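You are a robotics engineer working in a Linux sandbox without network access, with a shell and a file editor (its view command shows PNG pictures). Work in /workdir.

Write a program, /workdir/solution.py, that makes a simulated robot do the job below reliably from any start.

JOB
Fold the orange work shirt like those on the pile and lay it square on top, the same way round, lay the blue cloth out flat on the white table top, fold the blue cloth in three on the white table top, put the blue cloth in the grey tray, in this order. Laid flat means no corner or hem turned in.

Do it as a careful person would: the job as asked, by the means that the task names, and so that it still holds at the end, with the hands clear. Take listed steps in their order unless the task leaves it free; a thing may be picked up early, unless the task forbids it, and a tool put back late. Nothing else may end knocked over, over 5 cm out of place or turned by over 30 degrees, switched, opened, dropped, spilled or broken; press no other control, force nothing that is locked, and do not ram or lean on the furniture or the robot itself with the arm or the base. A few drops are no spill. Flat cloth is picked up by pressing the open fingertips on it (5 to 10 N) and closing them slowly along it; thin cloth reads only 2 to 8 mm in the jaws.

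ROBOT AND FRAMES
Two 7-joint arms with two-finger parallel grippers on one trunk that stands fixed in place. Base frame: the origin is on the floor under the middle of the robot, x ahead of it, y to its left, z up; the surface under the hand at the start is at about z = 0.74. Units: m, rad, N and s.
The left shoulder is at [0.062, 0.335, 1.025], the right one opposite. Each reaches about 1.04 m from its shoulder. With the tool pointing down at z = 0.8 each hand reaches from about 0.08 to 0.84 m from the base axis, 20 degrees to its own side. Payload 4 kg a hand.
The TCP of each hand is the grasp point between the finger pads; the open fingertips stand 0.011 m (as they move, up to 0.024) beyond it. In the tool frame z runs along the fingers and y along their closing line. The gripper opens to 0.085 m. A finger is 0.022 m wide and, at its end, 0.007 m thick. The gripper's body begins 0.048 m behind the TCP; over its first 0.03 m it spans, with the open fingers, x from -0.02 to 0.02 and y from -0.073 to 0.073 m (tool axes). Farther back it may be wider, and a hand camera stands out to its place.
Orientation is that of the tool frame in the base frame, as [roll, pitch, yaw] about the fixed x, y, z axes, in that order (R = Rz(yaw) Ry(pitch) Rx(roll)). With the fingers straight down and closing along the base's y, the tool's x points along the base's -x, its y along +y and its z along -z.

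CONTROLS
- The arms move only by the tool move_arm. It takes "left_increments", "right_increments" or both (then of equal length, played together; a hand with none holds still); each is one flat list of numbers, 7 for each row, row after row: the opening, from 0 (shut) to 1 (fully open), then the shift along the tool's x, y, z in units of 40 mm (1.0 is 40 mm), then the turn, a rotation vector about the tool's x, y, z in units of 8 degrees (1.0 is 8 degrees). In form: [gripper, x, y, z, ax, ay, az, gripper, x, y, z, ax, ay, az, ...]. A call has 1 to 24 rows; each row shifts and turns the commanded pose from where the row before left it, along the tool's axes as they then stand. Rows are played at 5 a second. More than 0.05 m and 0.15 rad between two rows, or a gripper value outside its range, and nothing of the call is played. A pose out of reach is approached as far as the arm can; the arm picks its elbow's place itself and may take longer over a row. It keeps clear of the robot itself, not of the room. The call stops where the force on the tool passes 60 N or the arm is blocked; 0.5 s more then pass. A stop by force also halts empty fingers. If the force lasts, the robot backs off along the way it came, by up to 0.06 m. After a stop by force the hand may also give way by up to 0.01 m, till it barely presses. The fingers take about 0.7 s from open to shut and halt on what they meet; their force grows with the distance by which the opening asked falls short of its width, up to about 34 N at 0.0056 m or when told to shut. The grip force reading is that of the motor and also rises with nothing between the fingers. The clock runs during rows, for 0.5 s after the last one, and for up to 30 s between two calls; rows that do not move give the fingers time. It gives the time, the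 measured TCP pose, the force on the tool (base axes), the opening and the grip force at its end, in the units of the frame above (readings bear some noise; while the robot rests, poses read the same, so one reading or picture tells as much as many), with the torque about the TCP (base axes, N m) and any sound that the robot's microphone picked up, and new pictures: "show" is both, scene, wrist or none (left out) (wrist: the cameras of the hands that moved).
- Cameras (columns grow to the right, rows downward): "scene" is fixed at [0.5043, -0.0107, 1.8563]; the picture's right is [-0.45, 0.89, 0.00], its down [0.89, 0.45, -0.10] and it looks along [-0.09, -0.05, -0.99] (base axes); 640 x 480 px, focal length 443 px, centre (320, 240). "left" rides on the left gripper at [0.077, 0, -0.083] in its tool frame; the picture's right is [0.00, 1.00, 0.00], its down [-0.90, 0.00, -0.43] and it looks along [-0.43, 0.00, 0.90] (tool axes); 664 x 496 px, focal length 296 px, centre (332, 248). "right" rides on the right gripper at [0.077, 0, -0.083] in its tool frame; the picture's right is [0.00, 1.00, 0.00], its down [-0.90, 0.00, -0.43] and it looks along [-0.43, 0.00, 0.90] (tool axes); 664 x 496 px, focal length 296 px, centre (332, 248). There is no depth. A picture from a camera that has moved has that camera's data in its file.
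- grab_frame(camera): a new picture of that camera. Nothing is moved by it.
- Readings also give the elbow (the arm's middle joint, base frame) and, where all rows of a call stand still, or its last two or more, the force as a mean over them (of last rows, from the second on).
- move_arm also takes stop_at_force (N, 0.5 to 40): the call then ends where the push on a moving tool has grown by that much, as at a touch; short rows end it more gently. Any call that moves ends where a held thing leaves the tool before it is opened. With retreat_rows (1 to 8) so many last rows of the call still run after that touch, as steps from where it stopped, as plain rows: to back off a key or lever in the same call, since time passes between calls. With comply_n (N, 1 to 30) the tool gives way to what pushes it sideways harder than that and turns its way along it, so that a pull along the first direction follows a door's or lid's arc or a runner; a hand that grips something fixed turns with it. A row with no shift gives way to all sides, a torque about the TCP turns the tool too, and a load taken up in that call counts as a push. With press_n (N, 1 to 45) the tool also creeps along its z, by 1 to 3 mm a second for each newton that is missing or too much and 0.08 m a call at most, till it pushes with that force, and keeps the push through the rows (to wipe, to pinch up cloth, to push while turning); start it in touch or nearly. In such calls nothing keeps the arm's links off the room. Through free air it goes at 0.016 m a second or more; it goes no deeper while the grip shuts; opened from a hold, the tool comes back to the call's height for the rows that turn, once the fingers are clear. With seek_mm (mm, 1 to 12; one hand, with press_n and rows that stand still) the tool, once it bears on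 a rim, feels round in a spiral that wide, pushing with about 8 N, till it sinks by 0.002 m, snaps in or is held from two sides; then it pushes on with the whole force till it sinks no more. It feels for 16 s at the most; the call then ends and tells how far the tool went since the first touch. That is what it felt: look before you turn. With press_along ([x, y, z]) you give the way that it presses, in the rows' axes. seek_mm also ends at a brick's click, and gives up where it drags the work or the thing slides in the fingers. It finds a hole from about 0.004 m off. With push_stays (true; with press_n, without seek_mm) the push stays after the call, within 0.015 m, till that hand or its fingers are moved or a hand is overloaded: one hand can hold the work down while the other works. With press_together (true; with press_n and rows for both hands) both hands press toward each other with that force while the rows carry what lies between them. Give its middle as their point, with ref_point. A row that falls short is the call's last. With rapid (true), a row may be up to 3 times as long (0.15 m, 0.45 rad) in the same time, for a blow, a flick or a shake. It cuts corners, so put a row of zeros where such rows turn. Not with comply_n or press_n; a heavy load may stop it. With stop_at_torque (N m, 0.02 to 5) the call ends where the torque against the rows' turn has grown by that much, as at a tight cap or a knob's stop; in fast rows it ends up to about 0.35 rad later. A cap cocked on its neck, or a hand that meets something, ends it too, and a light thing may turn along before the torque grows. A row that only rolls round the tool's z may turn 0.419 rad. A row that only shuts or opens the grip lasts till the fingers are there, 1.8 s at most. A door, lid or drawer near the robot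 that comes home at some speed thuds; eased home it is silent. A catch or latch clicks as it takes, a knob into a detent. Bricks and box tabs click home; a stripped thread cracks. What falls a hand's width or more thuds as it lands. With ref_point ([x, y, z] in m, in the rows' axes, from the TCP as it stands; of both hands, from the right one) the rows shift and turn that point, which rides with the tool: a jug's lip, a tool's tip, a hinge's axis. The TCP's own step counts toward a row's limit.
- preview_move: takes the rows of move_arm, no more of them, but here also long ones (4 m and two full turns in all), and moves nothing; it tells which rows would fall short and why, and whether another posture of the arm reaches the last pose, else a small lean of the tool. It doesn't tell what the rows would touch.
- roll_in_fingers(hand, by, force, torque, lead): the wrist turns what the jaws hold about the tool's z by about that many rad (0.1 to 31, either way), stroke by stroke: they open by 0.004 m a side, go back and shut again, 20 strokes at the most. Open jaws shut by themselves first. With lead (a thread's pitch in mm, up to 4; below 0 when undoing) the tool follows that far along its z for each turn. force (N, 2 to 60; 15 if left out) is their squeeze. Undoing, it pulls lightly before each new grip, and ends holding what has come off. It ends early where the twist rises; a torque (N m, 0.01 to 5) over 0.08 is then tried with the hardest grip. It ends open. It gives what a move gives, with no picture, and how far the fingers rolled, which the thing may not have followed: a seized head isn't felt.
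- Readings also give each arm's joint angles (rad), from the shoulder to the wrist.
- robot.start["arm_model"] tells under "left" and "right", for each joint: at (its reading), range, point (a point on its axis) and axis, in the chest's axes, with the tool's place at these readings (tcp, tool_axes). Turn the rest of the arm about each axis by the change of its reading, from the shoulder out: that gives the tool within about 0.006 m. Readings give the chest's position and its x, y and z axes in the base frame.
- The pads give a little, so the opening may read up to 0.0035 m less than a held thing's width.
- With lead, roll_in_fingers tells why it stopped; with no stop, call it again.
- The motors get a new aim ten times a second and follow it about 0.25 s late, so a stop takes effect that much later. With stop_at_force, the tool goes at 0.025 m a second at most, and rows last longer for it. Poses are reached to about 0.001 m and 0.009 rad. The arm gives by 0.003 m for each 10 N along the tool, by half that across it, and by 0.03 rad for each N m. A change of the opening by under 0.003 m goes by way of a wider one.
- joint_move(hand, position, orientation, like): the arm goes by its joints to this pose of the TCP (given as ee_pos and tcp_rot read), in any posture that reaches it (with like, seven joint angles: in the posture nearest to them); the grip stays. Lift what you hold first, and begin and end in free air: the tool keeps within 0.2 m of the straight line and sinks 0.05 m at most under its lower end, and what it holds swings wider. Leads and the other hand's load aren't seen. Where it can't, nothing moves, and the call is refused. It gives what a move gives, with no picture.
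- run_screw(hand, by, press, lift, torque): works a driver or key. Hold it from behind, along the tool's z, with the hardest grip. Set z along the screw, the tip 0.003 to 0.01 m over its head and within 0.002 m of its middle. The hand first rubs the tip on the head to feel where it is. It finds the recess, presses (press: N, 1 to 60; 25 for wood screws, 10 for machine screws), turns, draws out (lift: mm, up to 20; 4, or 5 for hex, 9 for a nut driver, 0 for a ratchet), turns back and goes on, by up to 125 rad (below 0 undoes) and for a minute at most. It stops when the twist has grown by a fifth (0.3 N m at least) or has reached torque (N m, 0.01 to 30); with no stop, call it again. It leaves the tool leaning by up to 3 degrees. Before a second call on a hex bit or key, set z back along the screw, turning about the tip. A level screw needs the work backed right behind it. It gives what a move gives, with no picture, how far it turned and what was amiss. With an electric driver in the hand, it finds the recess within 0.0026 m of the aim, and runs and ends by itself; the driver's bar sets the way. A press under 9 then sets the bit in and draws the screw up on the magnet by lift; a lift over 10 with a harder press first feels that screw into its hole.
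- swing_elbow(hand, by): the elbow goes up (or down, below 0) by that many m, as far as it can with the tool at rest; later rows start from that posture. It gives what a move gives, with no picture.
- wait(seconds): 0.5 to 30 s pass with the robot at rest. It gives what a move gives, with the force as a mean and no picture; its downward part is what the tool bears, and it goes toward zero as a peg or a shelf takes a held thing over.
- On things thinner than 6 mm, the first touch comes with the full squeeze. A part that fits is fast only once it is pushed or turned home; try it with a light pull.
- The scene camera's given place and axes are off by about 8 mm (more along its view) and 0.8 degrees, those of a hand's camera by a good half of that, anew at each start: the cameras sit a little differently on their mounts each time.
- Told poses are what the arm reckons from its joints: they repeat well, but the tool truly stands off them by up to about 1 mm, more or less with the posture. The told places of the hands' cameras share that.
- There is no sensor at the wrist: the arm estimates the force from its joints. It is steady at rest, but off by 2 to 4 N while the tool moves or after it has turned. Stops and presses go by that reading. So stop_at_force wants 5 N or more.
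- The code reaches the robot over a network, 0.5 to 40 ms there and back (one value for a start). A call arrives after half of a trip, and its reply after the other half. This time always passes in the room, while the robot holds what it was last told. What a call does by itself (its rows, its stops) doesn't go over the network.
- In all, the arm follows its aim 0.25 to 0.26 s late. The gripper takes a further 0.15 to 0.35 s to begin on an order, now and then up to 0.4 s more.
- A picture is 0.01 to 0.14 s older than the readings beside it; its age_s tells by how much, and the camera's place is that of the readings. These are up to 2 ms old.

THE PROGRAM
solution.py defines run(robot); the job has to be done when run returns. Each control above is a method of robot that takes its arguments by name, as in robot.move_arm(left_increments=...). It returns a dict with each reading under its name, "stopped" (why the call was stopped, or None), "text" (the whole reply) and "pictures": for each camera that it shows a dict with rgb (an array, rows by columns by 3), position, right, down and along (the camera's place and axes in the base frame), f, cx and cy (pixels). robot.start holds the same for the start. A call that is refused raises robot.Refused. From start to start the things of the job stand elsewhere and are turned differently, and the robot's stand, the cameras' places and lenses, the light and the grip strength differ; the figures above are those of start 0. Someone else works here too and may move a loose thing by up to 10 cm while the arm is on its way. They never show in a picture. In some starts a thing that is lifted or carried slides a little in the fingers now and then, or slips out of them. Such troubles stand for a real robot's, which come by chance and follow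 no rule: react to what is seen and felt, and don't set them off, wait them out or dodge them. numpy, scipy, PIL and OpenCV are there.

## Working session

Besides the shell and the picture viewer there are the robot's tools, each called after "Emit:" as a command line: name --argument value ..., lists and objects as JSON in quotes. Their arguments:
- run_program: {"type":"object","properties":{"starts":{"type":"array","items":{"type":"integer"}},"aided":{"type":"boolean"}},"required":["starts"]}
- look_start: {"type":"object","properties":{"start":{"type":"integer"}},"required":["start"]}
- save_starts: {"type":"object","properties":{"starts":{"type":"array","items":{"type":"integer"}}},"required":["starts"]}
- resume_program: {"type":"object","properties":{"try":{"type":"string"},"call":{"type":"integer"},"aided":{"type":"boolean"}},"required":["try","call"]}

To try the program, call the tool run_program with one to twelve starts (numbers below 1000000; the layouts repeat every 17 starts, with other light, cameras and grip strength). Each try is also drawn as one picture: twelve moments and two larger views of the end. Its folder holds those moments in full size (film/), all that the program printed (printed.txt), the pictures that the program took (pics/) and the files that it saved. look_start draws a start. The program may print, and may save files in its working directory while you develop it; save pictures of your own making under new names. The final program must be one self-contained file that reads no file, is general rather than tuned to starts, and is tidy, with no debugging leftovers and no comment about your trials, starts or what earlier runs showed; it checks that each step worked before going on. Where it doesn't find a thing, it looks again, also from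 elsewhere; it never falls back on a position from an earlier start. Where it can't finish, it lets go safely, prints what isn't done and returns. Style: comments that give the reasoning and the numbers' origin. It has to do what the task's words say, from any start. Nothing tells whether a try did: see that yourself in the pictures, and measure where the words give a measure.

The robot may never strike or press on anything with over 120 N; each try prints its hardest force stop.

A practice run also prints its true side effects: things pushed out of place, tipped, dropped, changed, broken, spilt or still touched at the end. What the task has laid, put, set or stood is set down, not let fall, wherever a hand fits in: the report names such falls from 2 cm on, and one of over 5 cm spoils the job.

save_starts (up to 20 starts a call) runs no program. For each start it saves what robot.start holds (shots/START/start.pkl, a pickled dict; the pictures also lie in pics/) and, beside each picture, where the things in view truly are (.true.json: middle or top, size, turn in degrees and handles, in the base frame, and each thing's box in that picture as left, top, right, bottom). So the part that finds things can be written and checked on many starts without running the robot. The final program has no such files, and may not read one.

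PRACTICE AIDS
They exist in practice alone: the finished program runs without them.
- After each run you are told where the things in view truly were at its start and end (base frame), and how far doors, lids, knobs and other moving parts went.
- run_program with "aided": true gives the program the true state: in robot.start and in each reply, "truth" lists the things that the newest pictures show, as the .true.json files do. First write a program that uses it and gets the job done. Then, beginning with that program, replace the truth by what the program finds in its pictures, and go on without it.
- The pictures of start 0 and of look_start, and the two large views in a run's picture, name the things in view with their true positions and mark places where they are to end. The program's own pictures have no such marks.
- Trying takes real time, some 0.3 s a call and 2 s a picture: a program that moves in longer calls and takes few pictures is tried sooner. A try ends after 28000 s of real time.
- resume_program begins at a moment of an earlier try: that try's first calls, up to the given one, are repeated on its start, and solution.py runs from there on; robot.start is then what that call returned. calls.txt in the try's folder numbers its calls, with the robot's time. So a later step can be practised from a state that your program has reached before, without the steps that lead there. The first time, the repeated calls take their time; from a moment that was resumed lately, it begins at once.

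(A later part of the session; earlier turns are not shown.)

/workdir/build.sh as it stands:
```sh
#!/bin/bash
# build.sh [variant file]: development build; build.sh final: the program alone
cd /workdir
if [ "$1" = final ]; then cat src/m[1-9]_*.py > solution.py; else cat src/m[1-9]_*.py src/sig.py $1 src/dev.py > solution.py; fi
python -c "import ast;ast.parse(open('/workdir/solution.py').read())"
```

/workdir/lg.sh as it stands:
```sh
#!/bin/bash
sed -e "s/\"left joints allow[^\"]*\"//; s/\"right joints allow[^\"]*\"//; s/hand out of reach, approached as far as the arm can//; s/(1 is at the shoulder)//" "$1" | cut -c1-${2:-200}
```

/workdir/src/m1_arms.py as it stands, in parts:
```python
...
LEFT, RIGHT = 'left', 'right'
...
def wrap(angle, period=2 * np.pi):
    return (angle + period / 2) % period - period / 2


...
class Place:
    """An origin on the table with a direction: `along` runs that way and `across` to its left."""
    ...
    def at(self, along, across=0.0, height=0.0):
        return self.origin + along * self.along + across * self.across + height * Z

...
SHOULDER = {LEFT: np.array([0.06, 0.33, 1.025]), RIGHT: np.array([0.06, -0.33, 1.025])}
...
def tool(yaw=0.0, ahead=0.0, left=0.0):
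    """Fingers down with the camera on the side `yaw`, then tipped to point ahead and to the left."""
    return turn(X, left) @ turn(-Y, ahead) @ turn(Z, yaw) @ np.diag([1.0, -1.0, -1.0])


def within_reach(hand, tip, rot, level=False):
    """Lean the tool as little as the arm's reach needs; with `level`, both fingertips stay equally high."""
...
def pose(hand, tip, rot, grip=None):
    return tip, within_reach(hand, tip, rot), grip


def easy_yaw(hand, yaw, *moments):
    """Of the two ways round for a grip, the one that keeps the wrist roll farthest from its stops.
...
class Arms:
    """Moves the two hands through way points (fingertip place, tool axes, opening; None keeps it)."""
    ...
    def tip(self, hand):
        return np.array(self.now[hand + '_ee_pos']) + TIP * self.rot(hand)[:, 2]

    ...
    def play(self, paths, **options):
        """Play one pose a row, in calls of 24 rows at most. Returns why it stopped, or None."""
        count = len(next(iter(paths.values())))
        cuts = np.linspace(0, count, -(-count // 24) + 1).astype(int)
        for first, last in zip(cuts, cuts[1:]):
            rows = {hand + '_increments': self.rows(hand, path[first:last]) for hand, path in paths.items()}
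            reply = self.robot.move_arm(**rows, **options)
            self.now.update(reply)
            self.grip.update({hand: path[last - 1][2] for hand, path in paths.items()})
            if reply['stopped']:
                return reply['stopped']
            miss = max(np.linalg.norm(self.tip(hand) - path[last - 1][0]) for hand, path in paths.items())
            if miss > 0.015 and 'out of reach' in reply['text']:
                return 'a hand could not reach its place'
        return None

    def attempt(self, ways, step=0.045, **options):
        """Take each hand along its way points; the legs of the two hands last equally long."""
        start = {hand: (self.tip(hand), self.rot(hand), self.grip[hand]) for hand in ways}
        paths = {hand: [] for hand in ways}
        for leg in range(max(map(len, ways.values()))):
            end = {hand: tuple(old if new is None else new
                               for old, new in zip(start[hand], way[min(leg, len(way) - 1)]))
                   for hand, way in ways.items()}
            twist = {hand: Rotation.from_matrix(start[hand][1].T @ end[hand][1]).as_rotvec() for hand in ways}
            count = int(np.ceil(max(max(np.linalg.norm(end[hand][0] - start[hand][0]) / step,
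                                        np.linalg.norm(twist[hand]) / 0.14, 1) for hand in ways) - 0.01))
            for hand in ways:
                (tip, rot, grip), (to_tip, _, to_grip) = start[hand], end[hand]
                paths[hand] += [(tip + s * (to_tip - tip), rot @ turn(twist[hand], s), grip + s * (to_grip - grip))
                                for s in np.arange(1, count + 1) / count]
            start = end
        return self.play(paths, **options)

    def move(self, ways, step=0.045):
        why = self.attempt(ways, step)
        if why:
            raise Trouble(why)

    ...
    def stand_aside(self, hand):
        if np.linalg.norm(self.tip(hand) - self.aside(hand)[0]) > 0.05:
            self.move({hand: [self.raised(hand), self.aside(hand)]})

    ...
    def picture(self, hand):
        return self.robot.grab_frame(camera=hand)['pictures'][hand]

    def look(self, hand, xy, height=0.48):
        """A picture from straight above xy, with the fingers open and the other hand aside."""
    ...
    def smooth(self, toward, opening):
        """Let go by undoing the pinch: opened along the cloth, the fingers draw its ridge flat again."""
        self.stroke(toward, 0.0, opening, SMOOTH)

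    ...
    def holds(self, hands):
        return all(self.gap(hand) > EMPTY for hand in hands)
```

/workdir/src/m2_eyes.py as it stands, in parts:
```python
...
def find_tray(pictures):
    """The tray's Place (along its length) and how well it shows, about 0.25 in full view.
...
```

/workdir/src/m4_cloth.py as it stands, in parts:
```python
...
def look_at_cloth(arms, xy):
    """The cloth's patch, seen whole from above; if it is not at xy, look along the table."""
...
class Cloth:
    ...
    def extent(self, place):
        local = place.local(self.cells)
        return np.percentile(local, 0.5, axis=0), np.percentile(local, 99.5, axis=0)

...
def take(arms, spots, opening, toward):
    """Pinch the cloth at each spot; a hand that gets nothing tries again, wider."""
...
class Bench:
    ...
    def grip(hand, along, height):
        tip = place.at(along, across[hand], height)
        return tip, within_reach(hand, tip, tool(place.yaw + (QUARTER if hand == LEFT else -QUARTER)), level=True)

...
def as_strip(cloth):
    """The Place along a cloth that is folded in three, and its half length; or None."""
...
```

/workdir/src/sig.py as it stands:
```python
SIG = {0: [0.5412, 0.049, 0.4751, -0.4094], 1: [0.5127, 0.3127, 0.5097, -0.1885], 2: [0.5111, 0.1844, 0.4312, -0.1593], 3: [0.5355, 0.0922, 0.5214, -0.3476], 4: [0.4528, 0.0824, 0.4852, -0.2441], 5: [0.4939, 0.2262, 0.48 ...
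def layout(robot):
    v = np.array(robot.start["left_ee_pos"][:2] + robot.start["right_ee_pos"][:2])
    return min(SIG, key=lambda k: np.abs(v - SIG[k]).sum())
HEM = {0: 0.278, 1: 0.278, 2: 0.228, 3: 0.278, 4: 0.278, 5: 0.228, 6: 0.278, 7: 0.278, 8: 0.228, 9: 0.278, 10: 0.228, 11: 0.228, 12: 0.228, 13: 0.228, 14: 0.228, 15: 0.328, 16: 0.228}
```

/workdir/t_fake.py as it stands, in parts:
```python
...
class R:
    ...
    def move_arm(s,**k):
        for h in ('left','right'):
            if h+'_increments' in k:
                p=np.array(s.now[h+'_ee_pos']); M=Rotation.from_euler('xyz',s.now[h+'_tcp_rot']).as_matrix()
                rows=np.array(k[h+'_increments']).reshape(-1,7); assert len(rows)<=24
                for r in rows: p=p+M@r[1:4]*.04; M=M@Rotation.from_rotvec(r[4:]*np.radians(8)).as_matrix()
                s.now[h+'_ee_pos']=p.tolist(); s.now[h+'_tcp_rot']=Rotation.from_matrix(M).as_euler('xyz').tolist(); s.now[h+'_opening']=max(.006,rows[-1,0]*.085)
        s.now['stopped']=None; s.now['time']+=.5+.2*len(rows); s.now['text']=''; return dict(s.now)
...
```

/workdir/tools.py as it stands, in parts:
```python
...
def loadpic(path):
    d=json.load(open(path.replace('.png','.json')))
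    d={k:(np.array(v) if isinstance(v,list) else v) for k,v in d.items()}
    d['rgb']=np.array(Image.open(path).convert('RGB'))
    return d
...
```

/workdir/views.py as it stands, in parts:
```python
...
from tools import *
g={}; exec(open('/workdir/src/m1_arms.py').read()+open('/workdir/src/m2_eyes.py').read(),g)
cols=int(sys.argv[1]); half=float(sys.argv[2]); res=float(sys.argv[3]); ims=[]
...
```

```bash
cd /workdir && for d in $(ls -d runs/* | tail -2); do echo "== $d"; ./lg.sh $d/log.txt 190; done
```

```text
== runs/026_start23
TRIAL 0.55 16 along 0.0 [0.102 0.27 ]
  stroke 0.55>0.00 l[0.402, -0.094, 0.744] gap 6.0 r[0.437, -0.245, 0.745] gap 8.4 3.7s
  holds [3.2, 2.9]
   corners [[0.092, -0.048, 0.071], [0.114, 0.004, 0.001], [-0.105, 0.027, 0.009], [-0.107, -0.04, 0.063]]
TRIAL 0.55 16 along 0.0 [0.101 0.272]
  stroke 0.55>0.00 l[0.406, -0.101, 0.744] gap 4.8 r[0.44, -0.245, 0.744] gap 4.0 4.3s
  holds [4.3, 3.2]
   corners [[0.09, -0.047, 0.077], [0.096, 0.012, 0.015], [-0.109, 0.05, 0.001], [-0.105, -0.037, 0.07]]
  !c19 ['stopped in row 3 (right hand): the held thing left the tool; the commanded pose is now the measured one'] [ 0.402 -0.081  0.807] [ 0.445 -0.268  0.803]
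Traceback (most recent call last):
  File "solution.py", line 1122, in run
    (globals().get('experiment') or _run)(_Spy(robot))
    ~~~~~~~~~~~~~~~~~~~~~~~~~~~~~~~~~~~~~^^^^^^^^^^^^^
  File "solution.py", line 1044, in experiment
    if not trial(arms, *t): break
           ~~~~~^^^^^^^^^^
  File "solution.py", line 1019, in trial
    cloth = look_at_cloth(arms, (0.42, -0.16)); _LOG.pop()
  File "solution.py", line 718, in look_at_cloth
    view = View(arms.look(LEFT if spot[1] > 0 else RIGHT, (spot[0] - 0.04, spot[1]), 0.42))
                ~~~~~~~~~^^^^^^^^^^^^^^^^^^^^^^^^^^^^^^^^^^^^^^^^^^^^^^^^^^^^^^^^^^^^^^^^^
  File "solution.py", line 226, in look
    self.move(ways)
    ~~~~~~~~~^^^^^^
  File "solution.py", line 187, in move
    raise Trouble(why)
<run_path>.Trouble: stopped in row 3 (right hand): the held thing left the tool; the commanded pose is now the measured one

real 104
== runs/027_start23
TRIAL 0.9 8 both 0.0 [0.102 0.271]
  stroke 0.90>0.00 l[0.397, -0.077, 0.744] gap 7.9 r[0.44, -0.26, 0.744] gap 7.2 14.7s
  holds [7.2, 7.2]
   corners [[0.133, -0.016, 0.066], [0.121, 0.011, 0.059], [-0.131, 0.012, 0.071], [-0.129, -0.014, 0.062]]
  !c10 ['stopped in row 3 (left hand): the held thing left the tool; the commanded pose is now the measured one'] [ 0.398 -0.08   0.795] [ 0.443 -0.259  0.79 ]
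Traceback (most recent call last):
  File "solution.py", line 1122, in run
    (globals().get('experiment') or _run)(_Spy(robot))
    ~~~~~~~~~~~~~~~~~~~~~~~~~~~~~~~~~~~~~^^^^^^^^^^^^^
  File "solution.py", line 1044, in experiment
    if not trial(arms, *t): break
           ~~~~~^^^^^^^^^^
  File "solution.py", line 1019, in trial
    cloth = look_at_cloth(arms, (0.42, -0.16)); _LOG.pop()
  File "solution.py", line 718, in look_at_cloth
    view = View(arms.look(LEFT if spot[1] > 0 else RIGHT, (spot[0] - 0.04, spot[1]), 0.42))
                ~~~~~~~~~^^^^^^^^^^^^^^^^^^^^^^^^^^^^^^^^^^^^^^^^^^^^^^^^^^^^^^^^^^^^^^^^^
  File "solution.py", line 226, in look
    self.move(ways)
    ~~~~~~~~~^^^^^^
  File "solution.py", line 187, in move
    raise Trouble(why)
<run_path>.Trouble: stopped in row 3 (left hand): the held thing left the tool; the commanded pose is now the measured one

real 152
```

```bash
cd /workdir && python - <<'EOF'
s=open('src/m1_arms.py').read()
old=s[s.index("        count = len(next(iter(paths.values())))"):s.index("    def attempt(self")]
new='''        count, first = len(next(iter(paths.values()))), 0
        while first < count:
            calls = -(-(count - first) // 24)
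            last = first + -(-(count - first) // calls)
            rows = {hand + '_increments': self.rows(hand, path[first:last]) for hand, path in paths.items()}
            reply = self.robot.move_arm(**rows, **options)
            self.now.update(reply)
            self.grip.update({hand: path[last - 1][2] for hand, path in paths.items()})
            misses = np.max([[np.linalg.norm(self.tip(hand) - tip) for tip, _, _ in path[first:last]]
                             for hand, path in paths.items()], axis=0)
            if reply['stopped']:
                # Cloth that was let go while pressed is only reported as lost when the open hand lifts.
                if 'held thing' not in reply['stopped'] or any(path[first][2] == 0 for path in paths.values()):
                    return reply['stopped']
                last = first + 1 + int(np.argmin(misses[:-1])) if len(misses) > 1 else last
            elif misses[-1] > 0.015 and 'out of reach' in reply['text']:
                return 'a hand could not reach its place'
            first = last
        return None

'''
s=s.replace(old,new)
open('src/m1_arms.py','w').write(s)
EOF
cat > src/x8.py <<'EOF'
WAD = 0.9
def put2(arms, strip, half_length, tray):
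    hand = LEFT
    by = wrap(tray.yaw - strip.yaw, np.pi)
    yaw = easy_yaw(hand, strip.yaw, (strip.origin, 0), (tray.origin, by))
    arms.stand_aside(RIGHT)
    take(arms, {hand: (strip.origin, within_reach(hand, strip.origin, tool(yaw), level=True))}, WAD, {hand: 0 * Z})
    arms.move({hand: [pose(hand, strip.at(0, 0, 0.14), tool(yaw)), pose(hand, tray.at(0, 0, 0.14), tool(yaw + by))]}, 0.03)
    arms.holds([hand]); arms.picture(hand); arms.picture('scene') if 0 else 0
    arms.move({hand: [pose(hand, tray.at(0, 0, 0.015), tool(yaw + by))]}, 0.02)
    arms.smooth({hand: 0 * Z}, WAD)
def experiment(robot):
    arms = Arms(robot); _A['cloth'] = True
    tray, _ = find_tray([arms.picture(LEFT)])
    cloth = look_at_cloth(arms, (0.39, -0.1))
    put2(arms, *as_strip(cloth), tray)
    arms.look(LEFT, tray.origin[:2] - (0.05, 0), 0.45)
EOF
./build.sh src/x8.py
```

```text
(no output)
```

Emit:
resume_program --try "023_start35" --call 36 --aided true

```text
start 35: the program ran to its end; ended at 140 s after 12 calls; force stops 0; side effects: none; picture: runs/028_start35/film.png
truly, at the start (base frame, m): orange work shirt middle [0.645, -0.15, 0.742], its own corners (two of the hem, then the upper outer ends) [[0.278, 0.099, 0.742], [0.278, -0.399, 0.742], [0.827, -0.512, 0.741], [0.827, 0.212, 0.741]], the middle of its top edge [0.959, -0.15, 0.742], 100% lying open; blue cloth middle [0.418, 0.257, 0.754], its own corners [[0.337, 0.332, 0.742], [0.384, 0.255, 0.741], [0.396, 0.134, 0.741], [0.492, 0.234, 0.787]], 39% lying open; white table top top [0.63, -0.15, 0.74], turned -90.0 degrees; wash tray top [0.58, 0.33, 0.744], turned -90.0 degrees; grey tray middle [0.58, 0.33, 0.757], turned -90.0 degrees
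truly, at the end (base frame, m): orange work shirt middle [0.779, -0.713, 0.765], its own corners (two of the hem, then the upper outer ends) [[0.712, -0.51, 0.747], [0.651, -0.596, 0.742], [0.733, -0.645, 0.741], [0.781, -0.532, 0.741]], the middle of its top edge [0.786, -0.638, 0.758], 21% lying open; blue cloth middle [0.568, 0.331, 0.754], its own corners [[0.595, 0.456, 0.747], [0.577, 0.391, 0.745], [0.532, 0.209, 0.745], [0.603, 0.217, 0.749]], 29% lying open; white table top top [0.63, -0.15, 0.74], turned -90.0 degrees; wash tray top [0.58, 0.33, 0.744], turned -90.0 degrees; folded orange work shirt middle [0.437, -0.586, 0.769], turned -89.0 degrees; folded orange work shirt middle [0.455, -0.593, 0.749], turned -91.0 degrees; grey tray middle [0.58, 0.33, 0.757], turned -90.0 degrees
```

Emit:
resume_program --try "023_start28" --call 25 --aided true

```text
start 28: the program ran to its end; ended at 119 s after 15 calls; force stops 0; side effects: none; picture: runs/029_start28/film.png
truly, at the start (base frame, m): orange work shirt middle [0.595, -0.25, 0.742], its own corners (two of the hem, then the upper outer ends) [[0.228, -0.001, 0.742], [0.228, -0.499, 0.742], [0.777, -0.612, 0.741], [0.777, 0.112, 0.741]], the middle of its top edge [0.909, -0.25, 0.742], 100% lying open; blue cloth middle [0.369, 0.157, 0.753], its own corners [[0.287, 0.232, 0.742], [0.334, 0.155, 0.741], [0.346, 0.034, 0.741], [0.502, 0.137, 0.741]], 43% lying open; white table top top [0.58, -0.25, 0.74], turned -90.0 degrees; wash tray top [0.754, 0.329, 0.744], turned 61.0 degrees
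truly, at the end (base frame, m): orange work shirt middle [0.776, -0.77, 0.772], its own corners (two of the hem, then the upper outer ends) [[0.71, -0.567, 0.75], [0.582, -0.625, 0.742], [0.768, -0.692, 0.741], [0.808, -0.692, 0.742]], the middle of its top edge [0.852, -0.754, 0.751], 18% lying open; blue cloth middle [0.744, 0.328, 0.759], its own corners [[0.717, 0.199, 0.745], [0.823, 0.373, 0.745], [0.76, 0.398, 0.745], [0.663, 0.252, 0.745]], 29% lying open; white table top top [0.58, -0.25, 0.74], turned -90.0 degrees; wash tray top [0.754, 0.329, 0.744], turned 61.0 degrees; grey tray middle [0.754, 0.329, 0.757], turned 61.0 degrees; folded orange work shirt middle [0.387, -0.686, 0.769], turned -89.0 degrees; folded orange work shirt middle [0.405, -0.693, 0.749], turned -91.0 degrees
```

```bash
cd /workdir && for d in $(ls -d runs/* | tail -2); do echo "== $d"; ./lg.sh $d/log.txt 190 | tail -7; done; python - <<'EOF'
import glob,cv2,numpy as np
rows=[]
for d in sorted(glob.glob('runs/*'))[-2:]:
    fs=sorted(glob.glob(d+'/v*.png'))[-2:]
    rows.append(np.hstack([cv2.resize(cv2.imread(f),(498,372)) for f in fs]))
cv2.imwrite('tmp/m.jpg',np.vstack(rows),[1,85])
EOF
```

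```text
== runs/028_start35
[100s c3] as_strip (Cloth(P(0.520,-0.091,27.0) sh 0.357 size 0.102 0.272 dent 0.010 [1.1, 1.0, 2.2, 1.6] False)) -> (P(0.520,-0.091,117.0),0.133)
  stroke 0.90>0.00 l[0.519, -0.092, 0.744] gap 6.5 14.9s
  holds [5.3]
  v03 l CLOTH own[[0.619,0.407,0.823],[0.564,0.379,0.796],[0.548,0.263,0.808],[0.613,0.251,0.845]] top0.916 open0.15 
  stroke 0.00>0.90 l[0.579, 0.332, 0.738] gap 76.8 7.3s
  v04 l CLOTH own[[0.595,0.456,0.747],[0.577,0.391,0.745],[0.532,0.209,0.745],[0.603,0.217,0.749]] top0.774 open0.29 
real 101
== runs/029_start28
[81s c5] as_strip (Cloth(P(0.330,-0.068,11.7) sh 0.356 size 0.094 0.286 dent 0.005 [2.8, 2.1] False)) -> (P(0.330,-0.068,101.7),0.139)
  stroke 0.90>0.00 l[0.33, -0.07, 0.743] gap 5.9 12.7s
  holds [4.9]
  v04 l CLOTH own[[0.749,0.233,0.841],[0.807,0.365,0.807],[0.775,0.371,0.762],[0.696,0.264,0.831]] top0.926 open0.17 
  stroke 0.00>0.90 l[0.75, 0.332, 0.737] gap 77.5 4.9s
  v05 l CLOTH own[[0.717,0.199,0.745],[0.823,0.373,0.745],[0.76,0.398,0.745],[0.663,0.252,0.745]] top0.796 open0.29 
real 89
```

View /workdir/tmp/m.jpg

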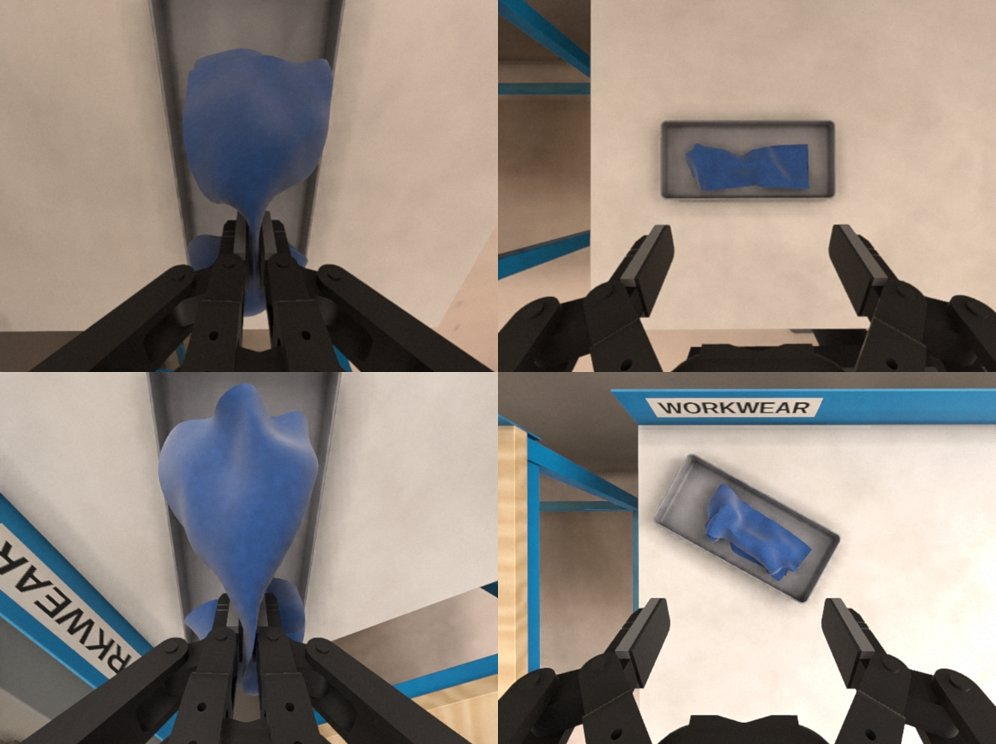

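```bash
cd /workdir && cat > src/x8.py <<'EOF'
WAD = 0.9
def put2(arms, strip, half, tray):
    hand = LEFT
    grip = half - 0.035
    hang = half + grip
    tray = min((Place(tray.origin, tray.yaw + t) for t in (0, np.pi)), key=lambda p: np.linalg.norm(p.at(grip) - SHOULDER[hand]))
    by = wrap(tray.yaw - strip.yaw)
    yaw = easy_yaw(hand, strip.yaw, (strip.origin, 0), (tray.origin, by))
    arms.stand_aside(RIGHT)
    take(arms, {hand: (strip.at(grip), within_reach(hand, strip.at(grip), tool(yaw), level=True))}, WAD, {hand: 0 * Z})
    arms.move({hand: [pose(hand, strip.at(grip - 0.03, 0, 0.08), tool(yaw)), pose(hand, strip.at(-0.06, 0, hang + 0.06), tool(yaw)),
                      pose(hand, (strip.at(-0.06, 0, hang + 0.06) + tray.at(-half, 0, hang + 0.06)) / 2, tool(yaw + by / 2)),
                      pose(hand, tray.at(-half, 0, hang + 0.06), tool(yaw + by))]}, 0.03)
    arms.holds([hand]); arms.picture(hand)
    arms.move({hand: [pose(hand, tray.at(a, 0, h), tool(yaw + by)) for a, h in ((-half, hang + 0.01), (-half + 0.05, hang - 0.015), (grip - 0.04, 0.07), (grip, 0.015))]}, 0.02)
    arms.smooth({hand: 0 * Z}, WAD)
def experiment(robot):
    arms = Arms(robot); _A['cloth'] = True
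    tray, _ = find_tray([arms.picture(LEFT)])
    cloth = look_at_cloth(arms, (0.39, -0.1))
    put2(arms, *as_strip(cloth), tray)
    arms.look(LEFT, tray.origin[:2] - (0.05, 0), 0.45)
EOF
./build.sh src/x8.py
cat > last.py <<'EOF'
import glob,cv2,sys,numpy as np
# last.py runs pics width: the last pictures of the last runs
n,k,w=map(int,sys.argv[1:4]); rows=[]
for d in sorted(glob.glob('/workdir/runs/*'))[-n:]:
    fs=sorted(glob.glob(d+'/v*.png'))[-k:]
    rows.append(np.hstack([cv2.resize(cv2.imread(f),(w,w*3//4),interpolation=cv2.INTER_AREA) for f in fs]))
cv2.imwrite('/workdir/tmp/m.jpg',np.vstack(rows),[1,85])
EOF
```

```text
(no output)
```

Emit:
resume_program --try "023_start35" --call 36 --aided true

```text
start 35: the program ran to its end; ended at 138 s after 13 calls; force stops 0; side effects: none; picture: runs/030_start35/film.png
truly, at the start (base frame, m): orange work shirt middle [0.645, -0.15, 0.742], its own corners (two of the hem, then the upper outer ends) [[0.278, 0.099, 0.742], [0.278, -0.399, 0.742], [0.827, -0.512, 0.741], [0.827, 0.212, 0.741]], the middle of its top edge [0.959, -0.15, 0.742], 100% lying open; blue cloth middle [0.418, 0.257, 0.754], its own corners [[0.337, 0.332, 0.742], [0.384, 0.255, 0.741], [0.396, 0.134, 0.741], [0.492, 0.234, 0.787]], 39% lying open; white table top top [0.63, -0.15, 0.74], turned -90.0 degrees; wash tray top [0.58, 0.33, 0.744], turned -90.0 degrees; grey tray middle [0.58, 0.33, 0.757], turned -90.0 degrees
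truly, at the end (base frame, m): orange work shirt middle [0.779, -0.713, 0.765], its own corners (two of the hem, then the upper outer ends) [[0.712, -0.51, 0.747], [0.651, -0.596, 0.742], [0.733, -0.645, 0.741], [0.781, -0.532, 0.741]], the middle of its top edge [0.786, -0.638, 0.758], 21% lying open; blue cloth middle [0.582, 0.315, 0.756], its own corners [[0.583, 0.188, 0.755], [0.586, 0.227, 0.745], [0.584, 0.408, 0.745], [0.536, 0.422, 0.749]], 30% lying open; white table top top [0.63, -0.15, 0.74], turned -90.0 degrees; wash tray top [0.58, 0.33, 0.744], turned -90.0 degrees; folded orange work shirt middle [0.437, -0.586, 0.769], turned -89.0 degrees; folded orange work shirt middle [0.455, -0.593, 0.749], turned -91.0 degrees; grey tray middle [0.58, 0.33, 0.757], turned -90.0 degrees
```

Emit:
resume_program --try "023_start28" --call 25 --aided true

```text
start 28: the program ran to its end; ended at 121 s after 16 calls; force stops 0; side effects: none; picture: runs/031_start28/film.png
truly, at the start (base frame, m): orange work shirt middle [0.595, -0.25, 0.742], its own corners (two of the hem, then the upper outer ends) [[0.228, -0.001, 0.742], [0.228, -0.499, 0.742], [0.777, -0.612, 0.741], [0.777, 0.112, 0.741]], the middle of its top edge [0.909, -0.25, 0.742], 100% lying open; blue cloth middle [0.369, 0.157, 0.753], its own corners [[0.287, 0.232, 0.742], [0.334, 0.155, 0.741], [0.346, 0.034, 0.741], [0.502, 0.137, 0.741]], 43% lying open; white table top top [0.58, -0.25, 0.74], turned -90.0 degrees; wash tray top [0.754, 0.329, 0.744], turned 61.0 degrees
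truly, at the end (base frame, m): orange work shirt middle [0.776, -0.77, 0.772], its own corners (two of the hem, then the upper outer ends) [[0.71, -0.567, 0.75], [0.582, -0.625, 0.742], [0.768, -0.692, 0.741], [0.808, -0.692, 0.742]], the middle of its top edge [0.852, -0.754, 0.751], 18% lying open; blue cloth middle [0.742, 0.314, 0.755], its own corners [[0.767, 0.458, 0.745], [0.639, 0.245, 0.745], [0.724, 0.185, 0.748], [0.811, 0.369, 0.745]], 34% lying open; white table top top [0.58, -0.25, 0.74], turned -90.0 degrees; wash tray top [0.754, 0.329, 0.744], turned 61.0 degrees; grey tray middle [0.754, 0.329, 0.757], turned 61.0 degrees; folded orange work shirt middle [0.387, -0.686, 0.769], turned -89.0 degrees; folded orange work shirt middle [0.405, -0.693, 0.749], turned -91.0 degrees
```

```bash
cd /workdir && for d in $(ls -d runs/* | tail -2); do echo "== $d"; ./lg.sh $d/log.txt 190 | tail -6; done; python last.py 2 2 498
```

```text
== runs/030_start35
  stroke 0.90>0.00 l[0.474, -0.006, 0.744] gap 15.6 7.3s
  holds [6.7]
  v03 l CLOTH own[[0.56,0.439,1.059],[0.578,0.433,0.996],[0.57,0.508,0.822],[0.512,0.524,0.872]] top1.06 open0.09 
  stroke 0.00>0.90 l[0.58, 0.235, 0.737] gap 77.2 7.5s
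  v04 l CLOTH own[[0.583,0.188,0.755],[0.586,0.227,0.745],[0.584,0.408,0.745],[0.536,0.422,0.749]] top0.777 open0.3 
real 87
== runs/031_start28
  holds [6.7]
  v04 l CLOTH own[[0.822,0.513,0.873],[0.792,0.44,1.022],[0.806,0.42,1.039],[0.875,0.459,0.881]] top1.078 open0.11 
  stroke 0.00>0.90 l[0.702, 0.24, 0.737] gap 77.5 5.1s
  !c14 ['stopped in row 3 (left hand): the held thing left the tool; the commanded pose is now the measured one'] [0.706 0.239 0.8  ] [ 0.451 -0.419  0.984]
  v05 l CLOTH own[[0.767,0.458,0.745],[0.639,0.245,0.745],[0.724,0.185,0.748],[0.811,0.369,0.745]] top0.778 open0.34 
real 97
```

View /workdir/tmp/m.jpg

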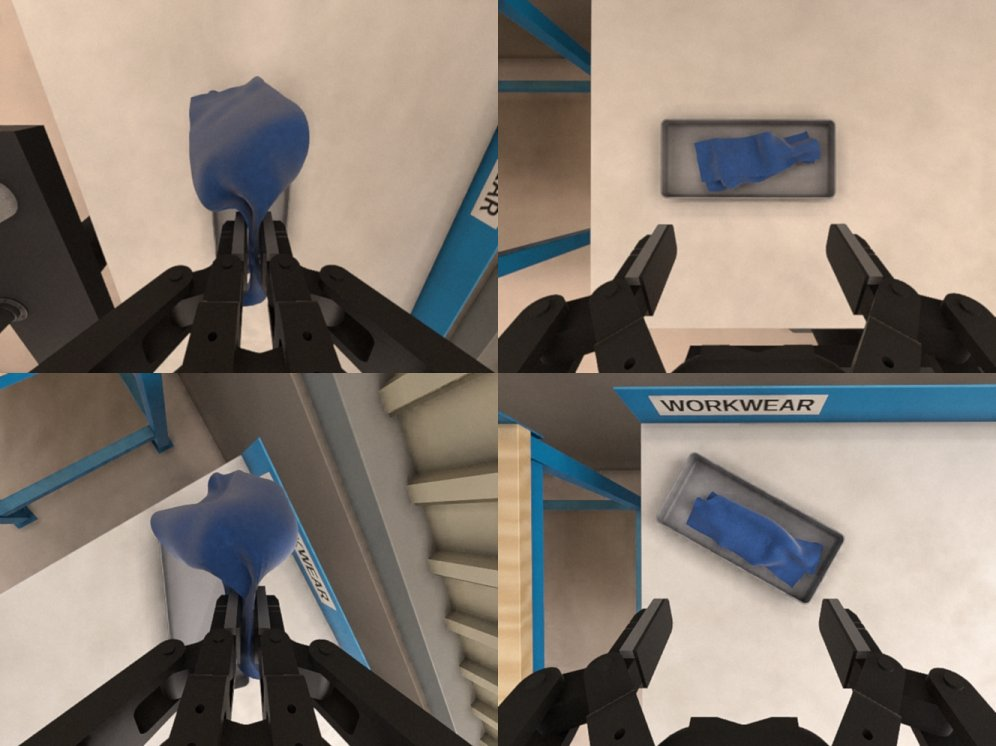

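```bash
cd /workdir && cat > t_c.py <<'EOF'
import glob,re,sys
from tools import *
g={}; exec(''.join(open(f).read() for f in sorted(glob.glob('src/m[1-9]_*.py'))),g)
for f in ['021_start0/v02','021_start2/v02','023_start23/v02','023_start28/v02','023_start35/v02','023_start23/v03','023_start35/v03','023_start35/v04','023_start44/v04','023_start44/v06','023_start44/v07','023_start44/v10','023_start44/v20','021_start1/v03','021_start1/v04','021_start1/v05','021_start2/v04','023_start28/v03','023_start23/v04','023_start35/v05']:
    pic=loadpic('runs/'+f+'.png'); c=g['Cloth'](g['find_cloth'](g['View'](pic))); out=[]
    for k in c.corners:
        rel=c.outline-k.tip[:2]
        runs=[np.sum((rel@d[:2]>0)&(np.abs(rel@[d[1],-d[0]])<0.1*rel@d[:2]+0.003))*0.001 for d in (k.after,k.before)]
        out.append('(%.2f,%.2f) d%.1f sl%.3f sh%.3f e%.2f,%.2f'%(*k.tip[:2],k.doubt,g['DIAGONAL']-np.ptp(c.outline@k.inward[:2]),g['DIAGONAL']/2-(c.middle-k.tip)@k.inward,*runs))
    tips=[c.place.at(a*c.extent(c.place)[1][0],b*c.extent(c.place)[1][1]) for a in (1,-1) for b in (1,-1)]
    gap=max(((c.outline-t[:2])@g['unit'](c.place.origin-t)[:2]).min() for t in tips)
    print(f,'%.2f gap %.3f'%(c.share,gap),' | '.join(out))
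EOF
python t_c.py
```

```text
021_start0/v02 0.41 gap 0.046 (0.39,-0.06) d1.2 sl0.178 sh0.071 e0.07,0.19 | (0.54,0.04) d0.9 sl0.159 sh0.070 e0.17,0.17 | (0.34,0.14) d2.7 sl0.143 sh0.067 e0.16,0.07
021_start2/v02 0.43 gap 0.047 (0.35,0.03) d1.4 sl0.173 sh0.068 e0.07,0.20 | (0.50,0.13) d1.0 sl0.154 sh0.067 e0.17,0.16
023_start23/v02 0.44 gap 0.048 (0.40,-0.07) d1.7 sl0.172 sh0.066 e0.07,0.19 | (0.55,0.03) d1.0 sl0.151 sh0.066 e0.17,0.17 | (0.34,0.13) d2.7 sl0.135 sh0.063 e0.19,0.07
023_start28/v02 0.41 gap 0.046 (0.35,0.04) d1.0 sl0.176 sh0.070 e0.07,0.19 | (0.50,0.14) d1.0 sl0.157 sh0.069 e0.16,0.16 | (0.29,0.23) d2.9 sl0.142 sh0.066 e0.17,0.07
023_start35/v02 0.39 gap 0.038 (0.38,0.21) d2.9 sl0.150 sh0.141 e0.10,0.06 | (0.40,0.14) d1.3 sl0.176 sh0.072 e0.07,0.18
023_start23/v03 0.68 gap 0.079 (0.46,-0.14) d1.1 sl0.115 sh0.037 e0.22,0.26 | (0.71,-0.06) d1.5 sl0.052 sh0.009 e0.08,0.18
023_start35/v03 0.73 gap 0.112 (0.37,-0.03) d1.2 sl0.017 sh-0.004 e0.19,0.09 | (0.36,0.33) d1.3 sl0.020 sh0.005 e0.14,0.19
023_start35/v04 0.76 gap 0.109 (0.35,-0.20) d1.5 sl0.013 sh-0.005 e0.26,0.08 | (0.53,-0.02) d1.4 sl0.120 sh0.037 e0.26,0.26 | (0.34,0.16) d1.5 sl0.016 sh0.003 e0.16,0.20
023_start44/v04 0.72 gap 0.112 (0.24,-0.10) d1.5 sl0.037 sh-0.002 e0.08,0.08 | (0.47,0.01) d1.4 sl0.128 sh0.041 e0.26,0.24 | (0.34,0.23) d1.3 sl0.026 sh0.006 e0.13,0.17
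023_start44/v06 0.86 gap 0.039 (0.43,-0.23) d1.3 sl0.040 sh0.006 e0.29,0.16 | (0.70,-0.20) d1.5 sl0.032 sh0.005 e0.11,0.18 | (0.62,0.05) d1.6 sl0.037 sh0.021 e0.17,0.31 | (0.45,0.04) d1.8 sl0.028 sh0.013 e0.32,0.20
023_start44/v07 0.97 gap 0.031 (0.36,-0.32) d1.1 sl-0.001 sh-0.008 e0.29,0.12 | (0.62,-0.29) d1.5 sl0.027 sh0.008 e0.19,0.28 | (0.59,-0.03) d1.2 sl-0.001 sh0.003 e0.23,0.29 | (0.37,-0.05) d1.0 sl0.027 sh0.014 e0.31,0.26
023_start44/v10 0.98 gap 0.026 (0.37,-0.31) d1.0 sl-0.001 sh-0.007 e0.29,0.12 | (0.63,-0.28) d1.5 sl0.023 sh0.006 e0.24,0.28 | (0.60,-0.02) d1.0 sl-0.001 sh0.003 e0.24,0.29 | (0.38,-0.04) d2.2 sl0.023 sh0.013 e0.27,0.24
023_start44/v20 1.03 gap 0.024 (0.38,-0.29) d1.1 sl-0.001 sh-0.005 e0.30,0.22 | (0.64,-0.27) d1.6 sl0.019 sh0.000 e0.17,0.29 | (0.62,-0.01) d1.0 sl-0.001 sh0.001 e0.24,0.29 | (0.40,-0.02) d1.6 sl0.020 sh0.015 e0.20,0.25
021_start1/v03 0.74 gap 0.123 (0.63,-0.21) d1.3 sl0.008 sh-0.007 e0.27,0.07 | (0.62,0.05) d1.8 sl0.130 sh0.039 e0.26,0.27 | (0.37,0.04) d1.4 sl0.013 sh-0.000 e0.12,0.18
021_start1/v04 0.88 gap 0.040 (0.39,-0.26) d1.3 sl0.012 sh0.004 e0.24,0.30 | (0.60,-0.31) d1.4 sl0.093 sh0.053 e0.13,0.06 | (0.72,-0.12) d1.0 sl0.019 sh0.002 e0.15,0.26 | (0.48,-0.02) d1.4 sl0.057 sh0.020 e0.29,0.19
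021_start1/v05 1.00 gap 0.012 (0.69,-0.32) d1.5 sl0.022 sh0.010 e0.19,0.12 | (0.82,-0.10) d0.9 sl-0.003 sh-0.003 e0.21,0.28 | (0.58,0.02) d1.2 sl0.021 sh0.007 e0.29,0.27 | (0.46,-0.21) d1.4 sl-0.003 sh-0.004 e0.28,0.29
021_start2/v04 0.98 gap 0.006 (0.34,-0.20) d1.1 sl0.020 sh0.004 e0.19,0.18 | (0.59,-0.13) d0.8 sl0.009 sh0.004 e0.28,0.28 | (0.52,0.11) d1.6 sl0.016 sh0.007 e0.28,0.19 | (0.27,0.04) d1.4 sl0.009 sh0.000 e0.30,0.28
023_start28/v03 1.01 gap 0.006 (0.31,-0.19) d1.3 sl0.018 sh0.006 e0.07,0.29 | (0.57,-0.14) d1.0 sl0.004 sh0.002 e0.29,0.28 | (0.51,0.11) d1.5 sl0.012 sh0.005 e0.28,0.19 | (0.26,0.06) d1.0 sl0.003 sh-0.002 e0.30,0.28
023_start23/v04 1.03 gap 0.008 (0.36,-0.28) d1.4 sl-0.003 sh-0.006 e0.29,0.30 | (0.61,-0.21) d0.9 sl0.005 sh-0.002 e0.28,0.32 | (0.54,0.05) d1.0 sl-0.003 sh-0.002 e0.27,0.30 | (0.29,-0.02) d1.2 sl0.005 sh0.004 e0.29,0.26
023_start35/v05 1.00 gap 0.005 (0.54,-0.23) d1.4 sl0.003 sh-0.003 e0.29,0.29 | (0.76,-0.10) d1.3 sl0.011 sh0.004 e0.27,0.27 | (0.64,0.13) d1.2 sl0.003 sh0.000 e0.29,0.28 | (0.42,-0.00) d1.0 sl0.011 sh0.004 e0.29,0.27
```

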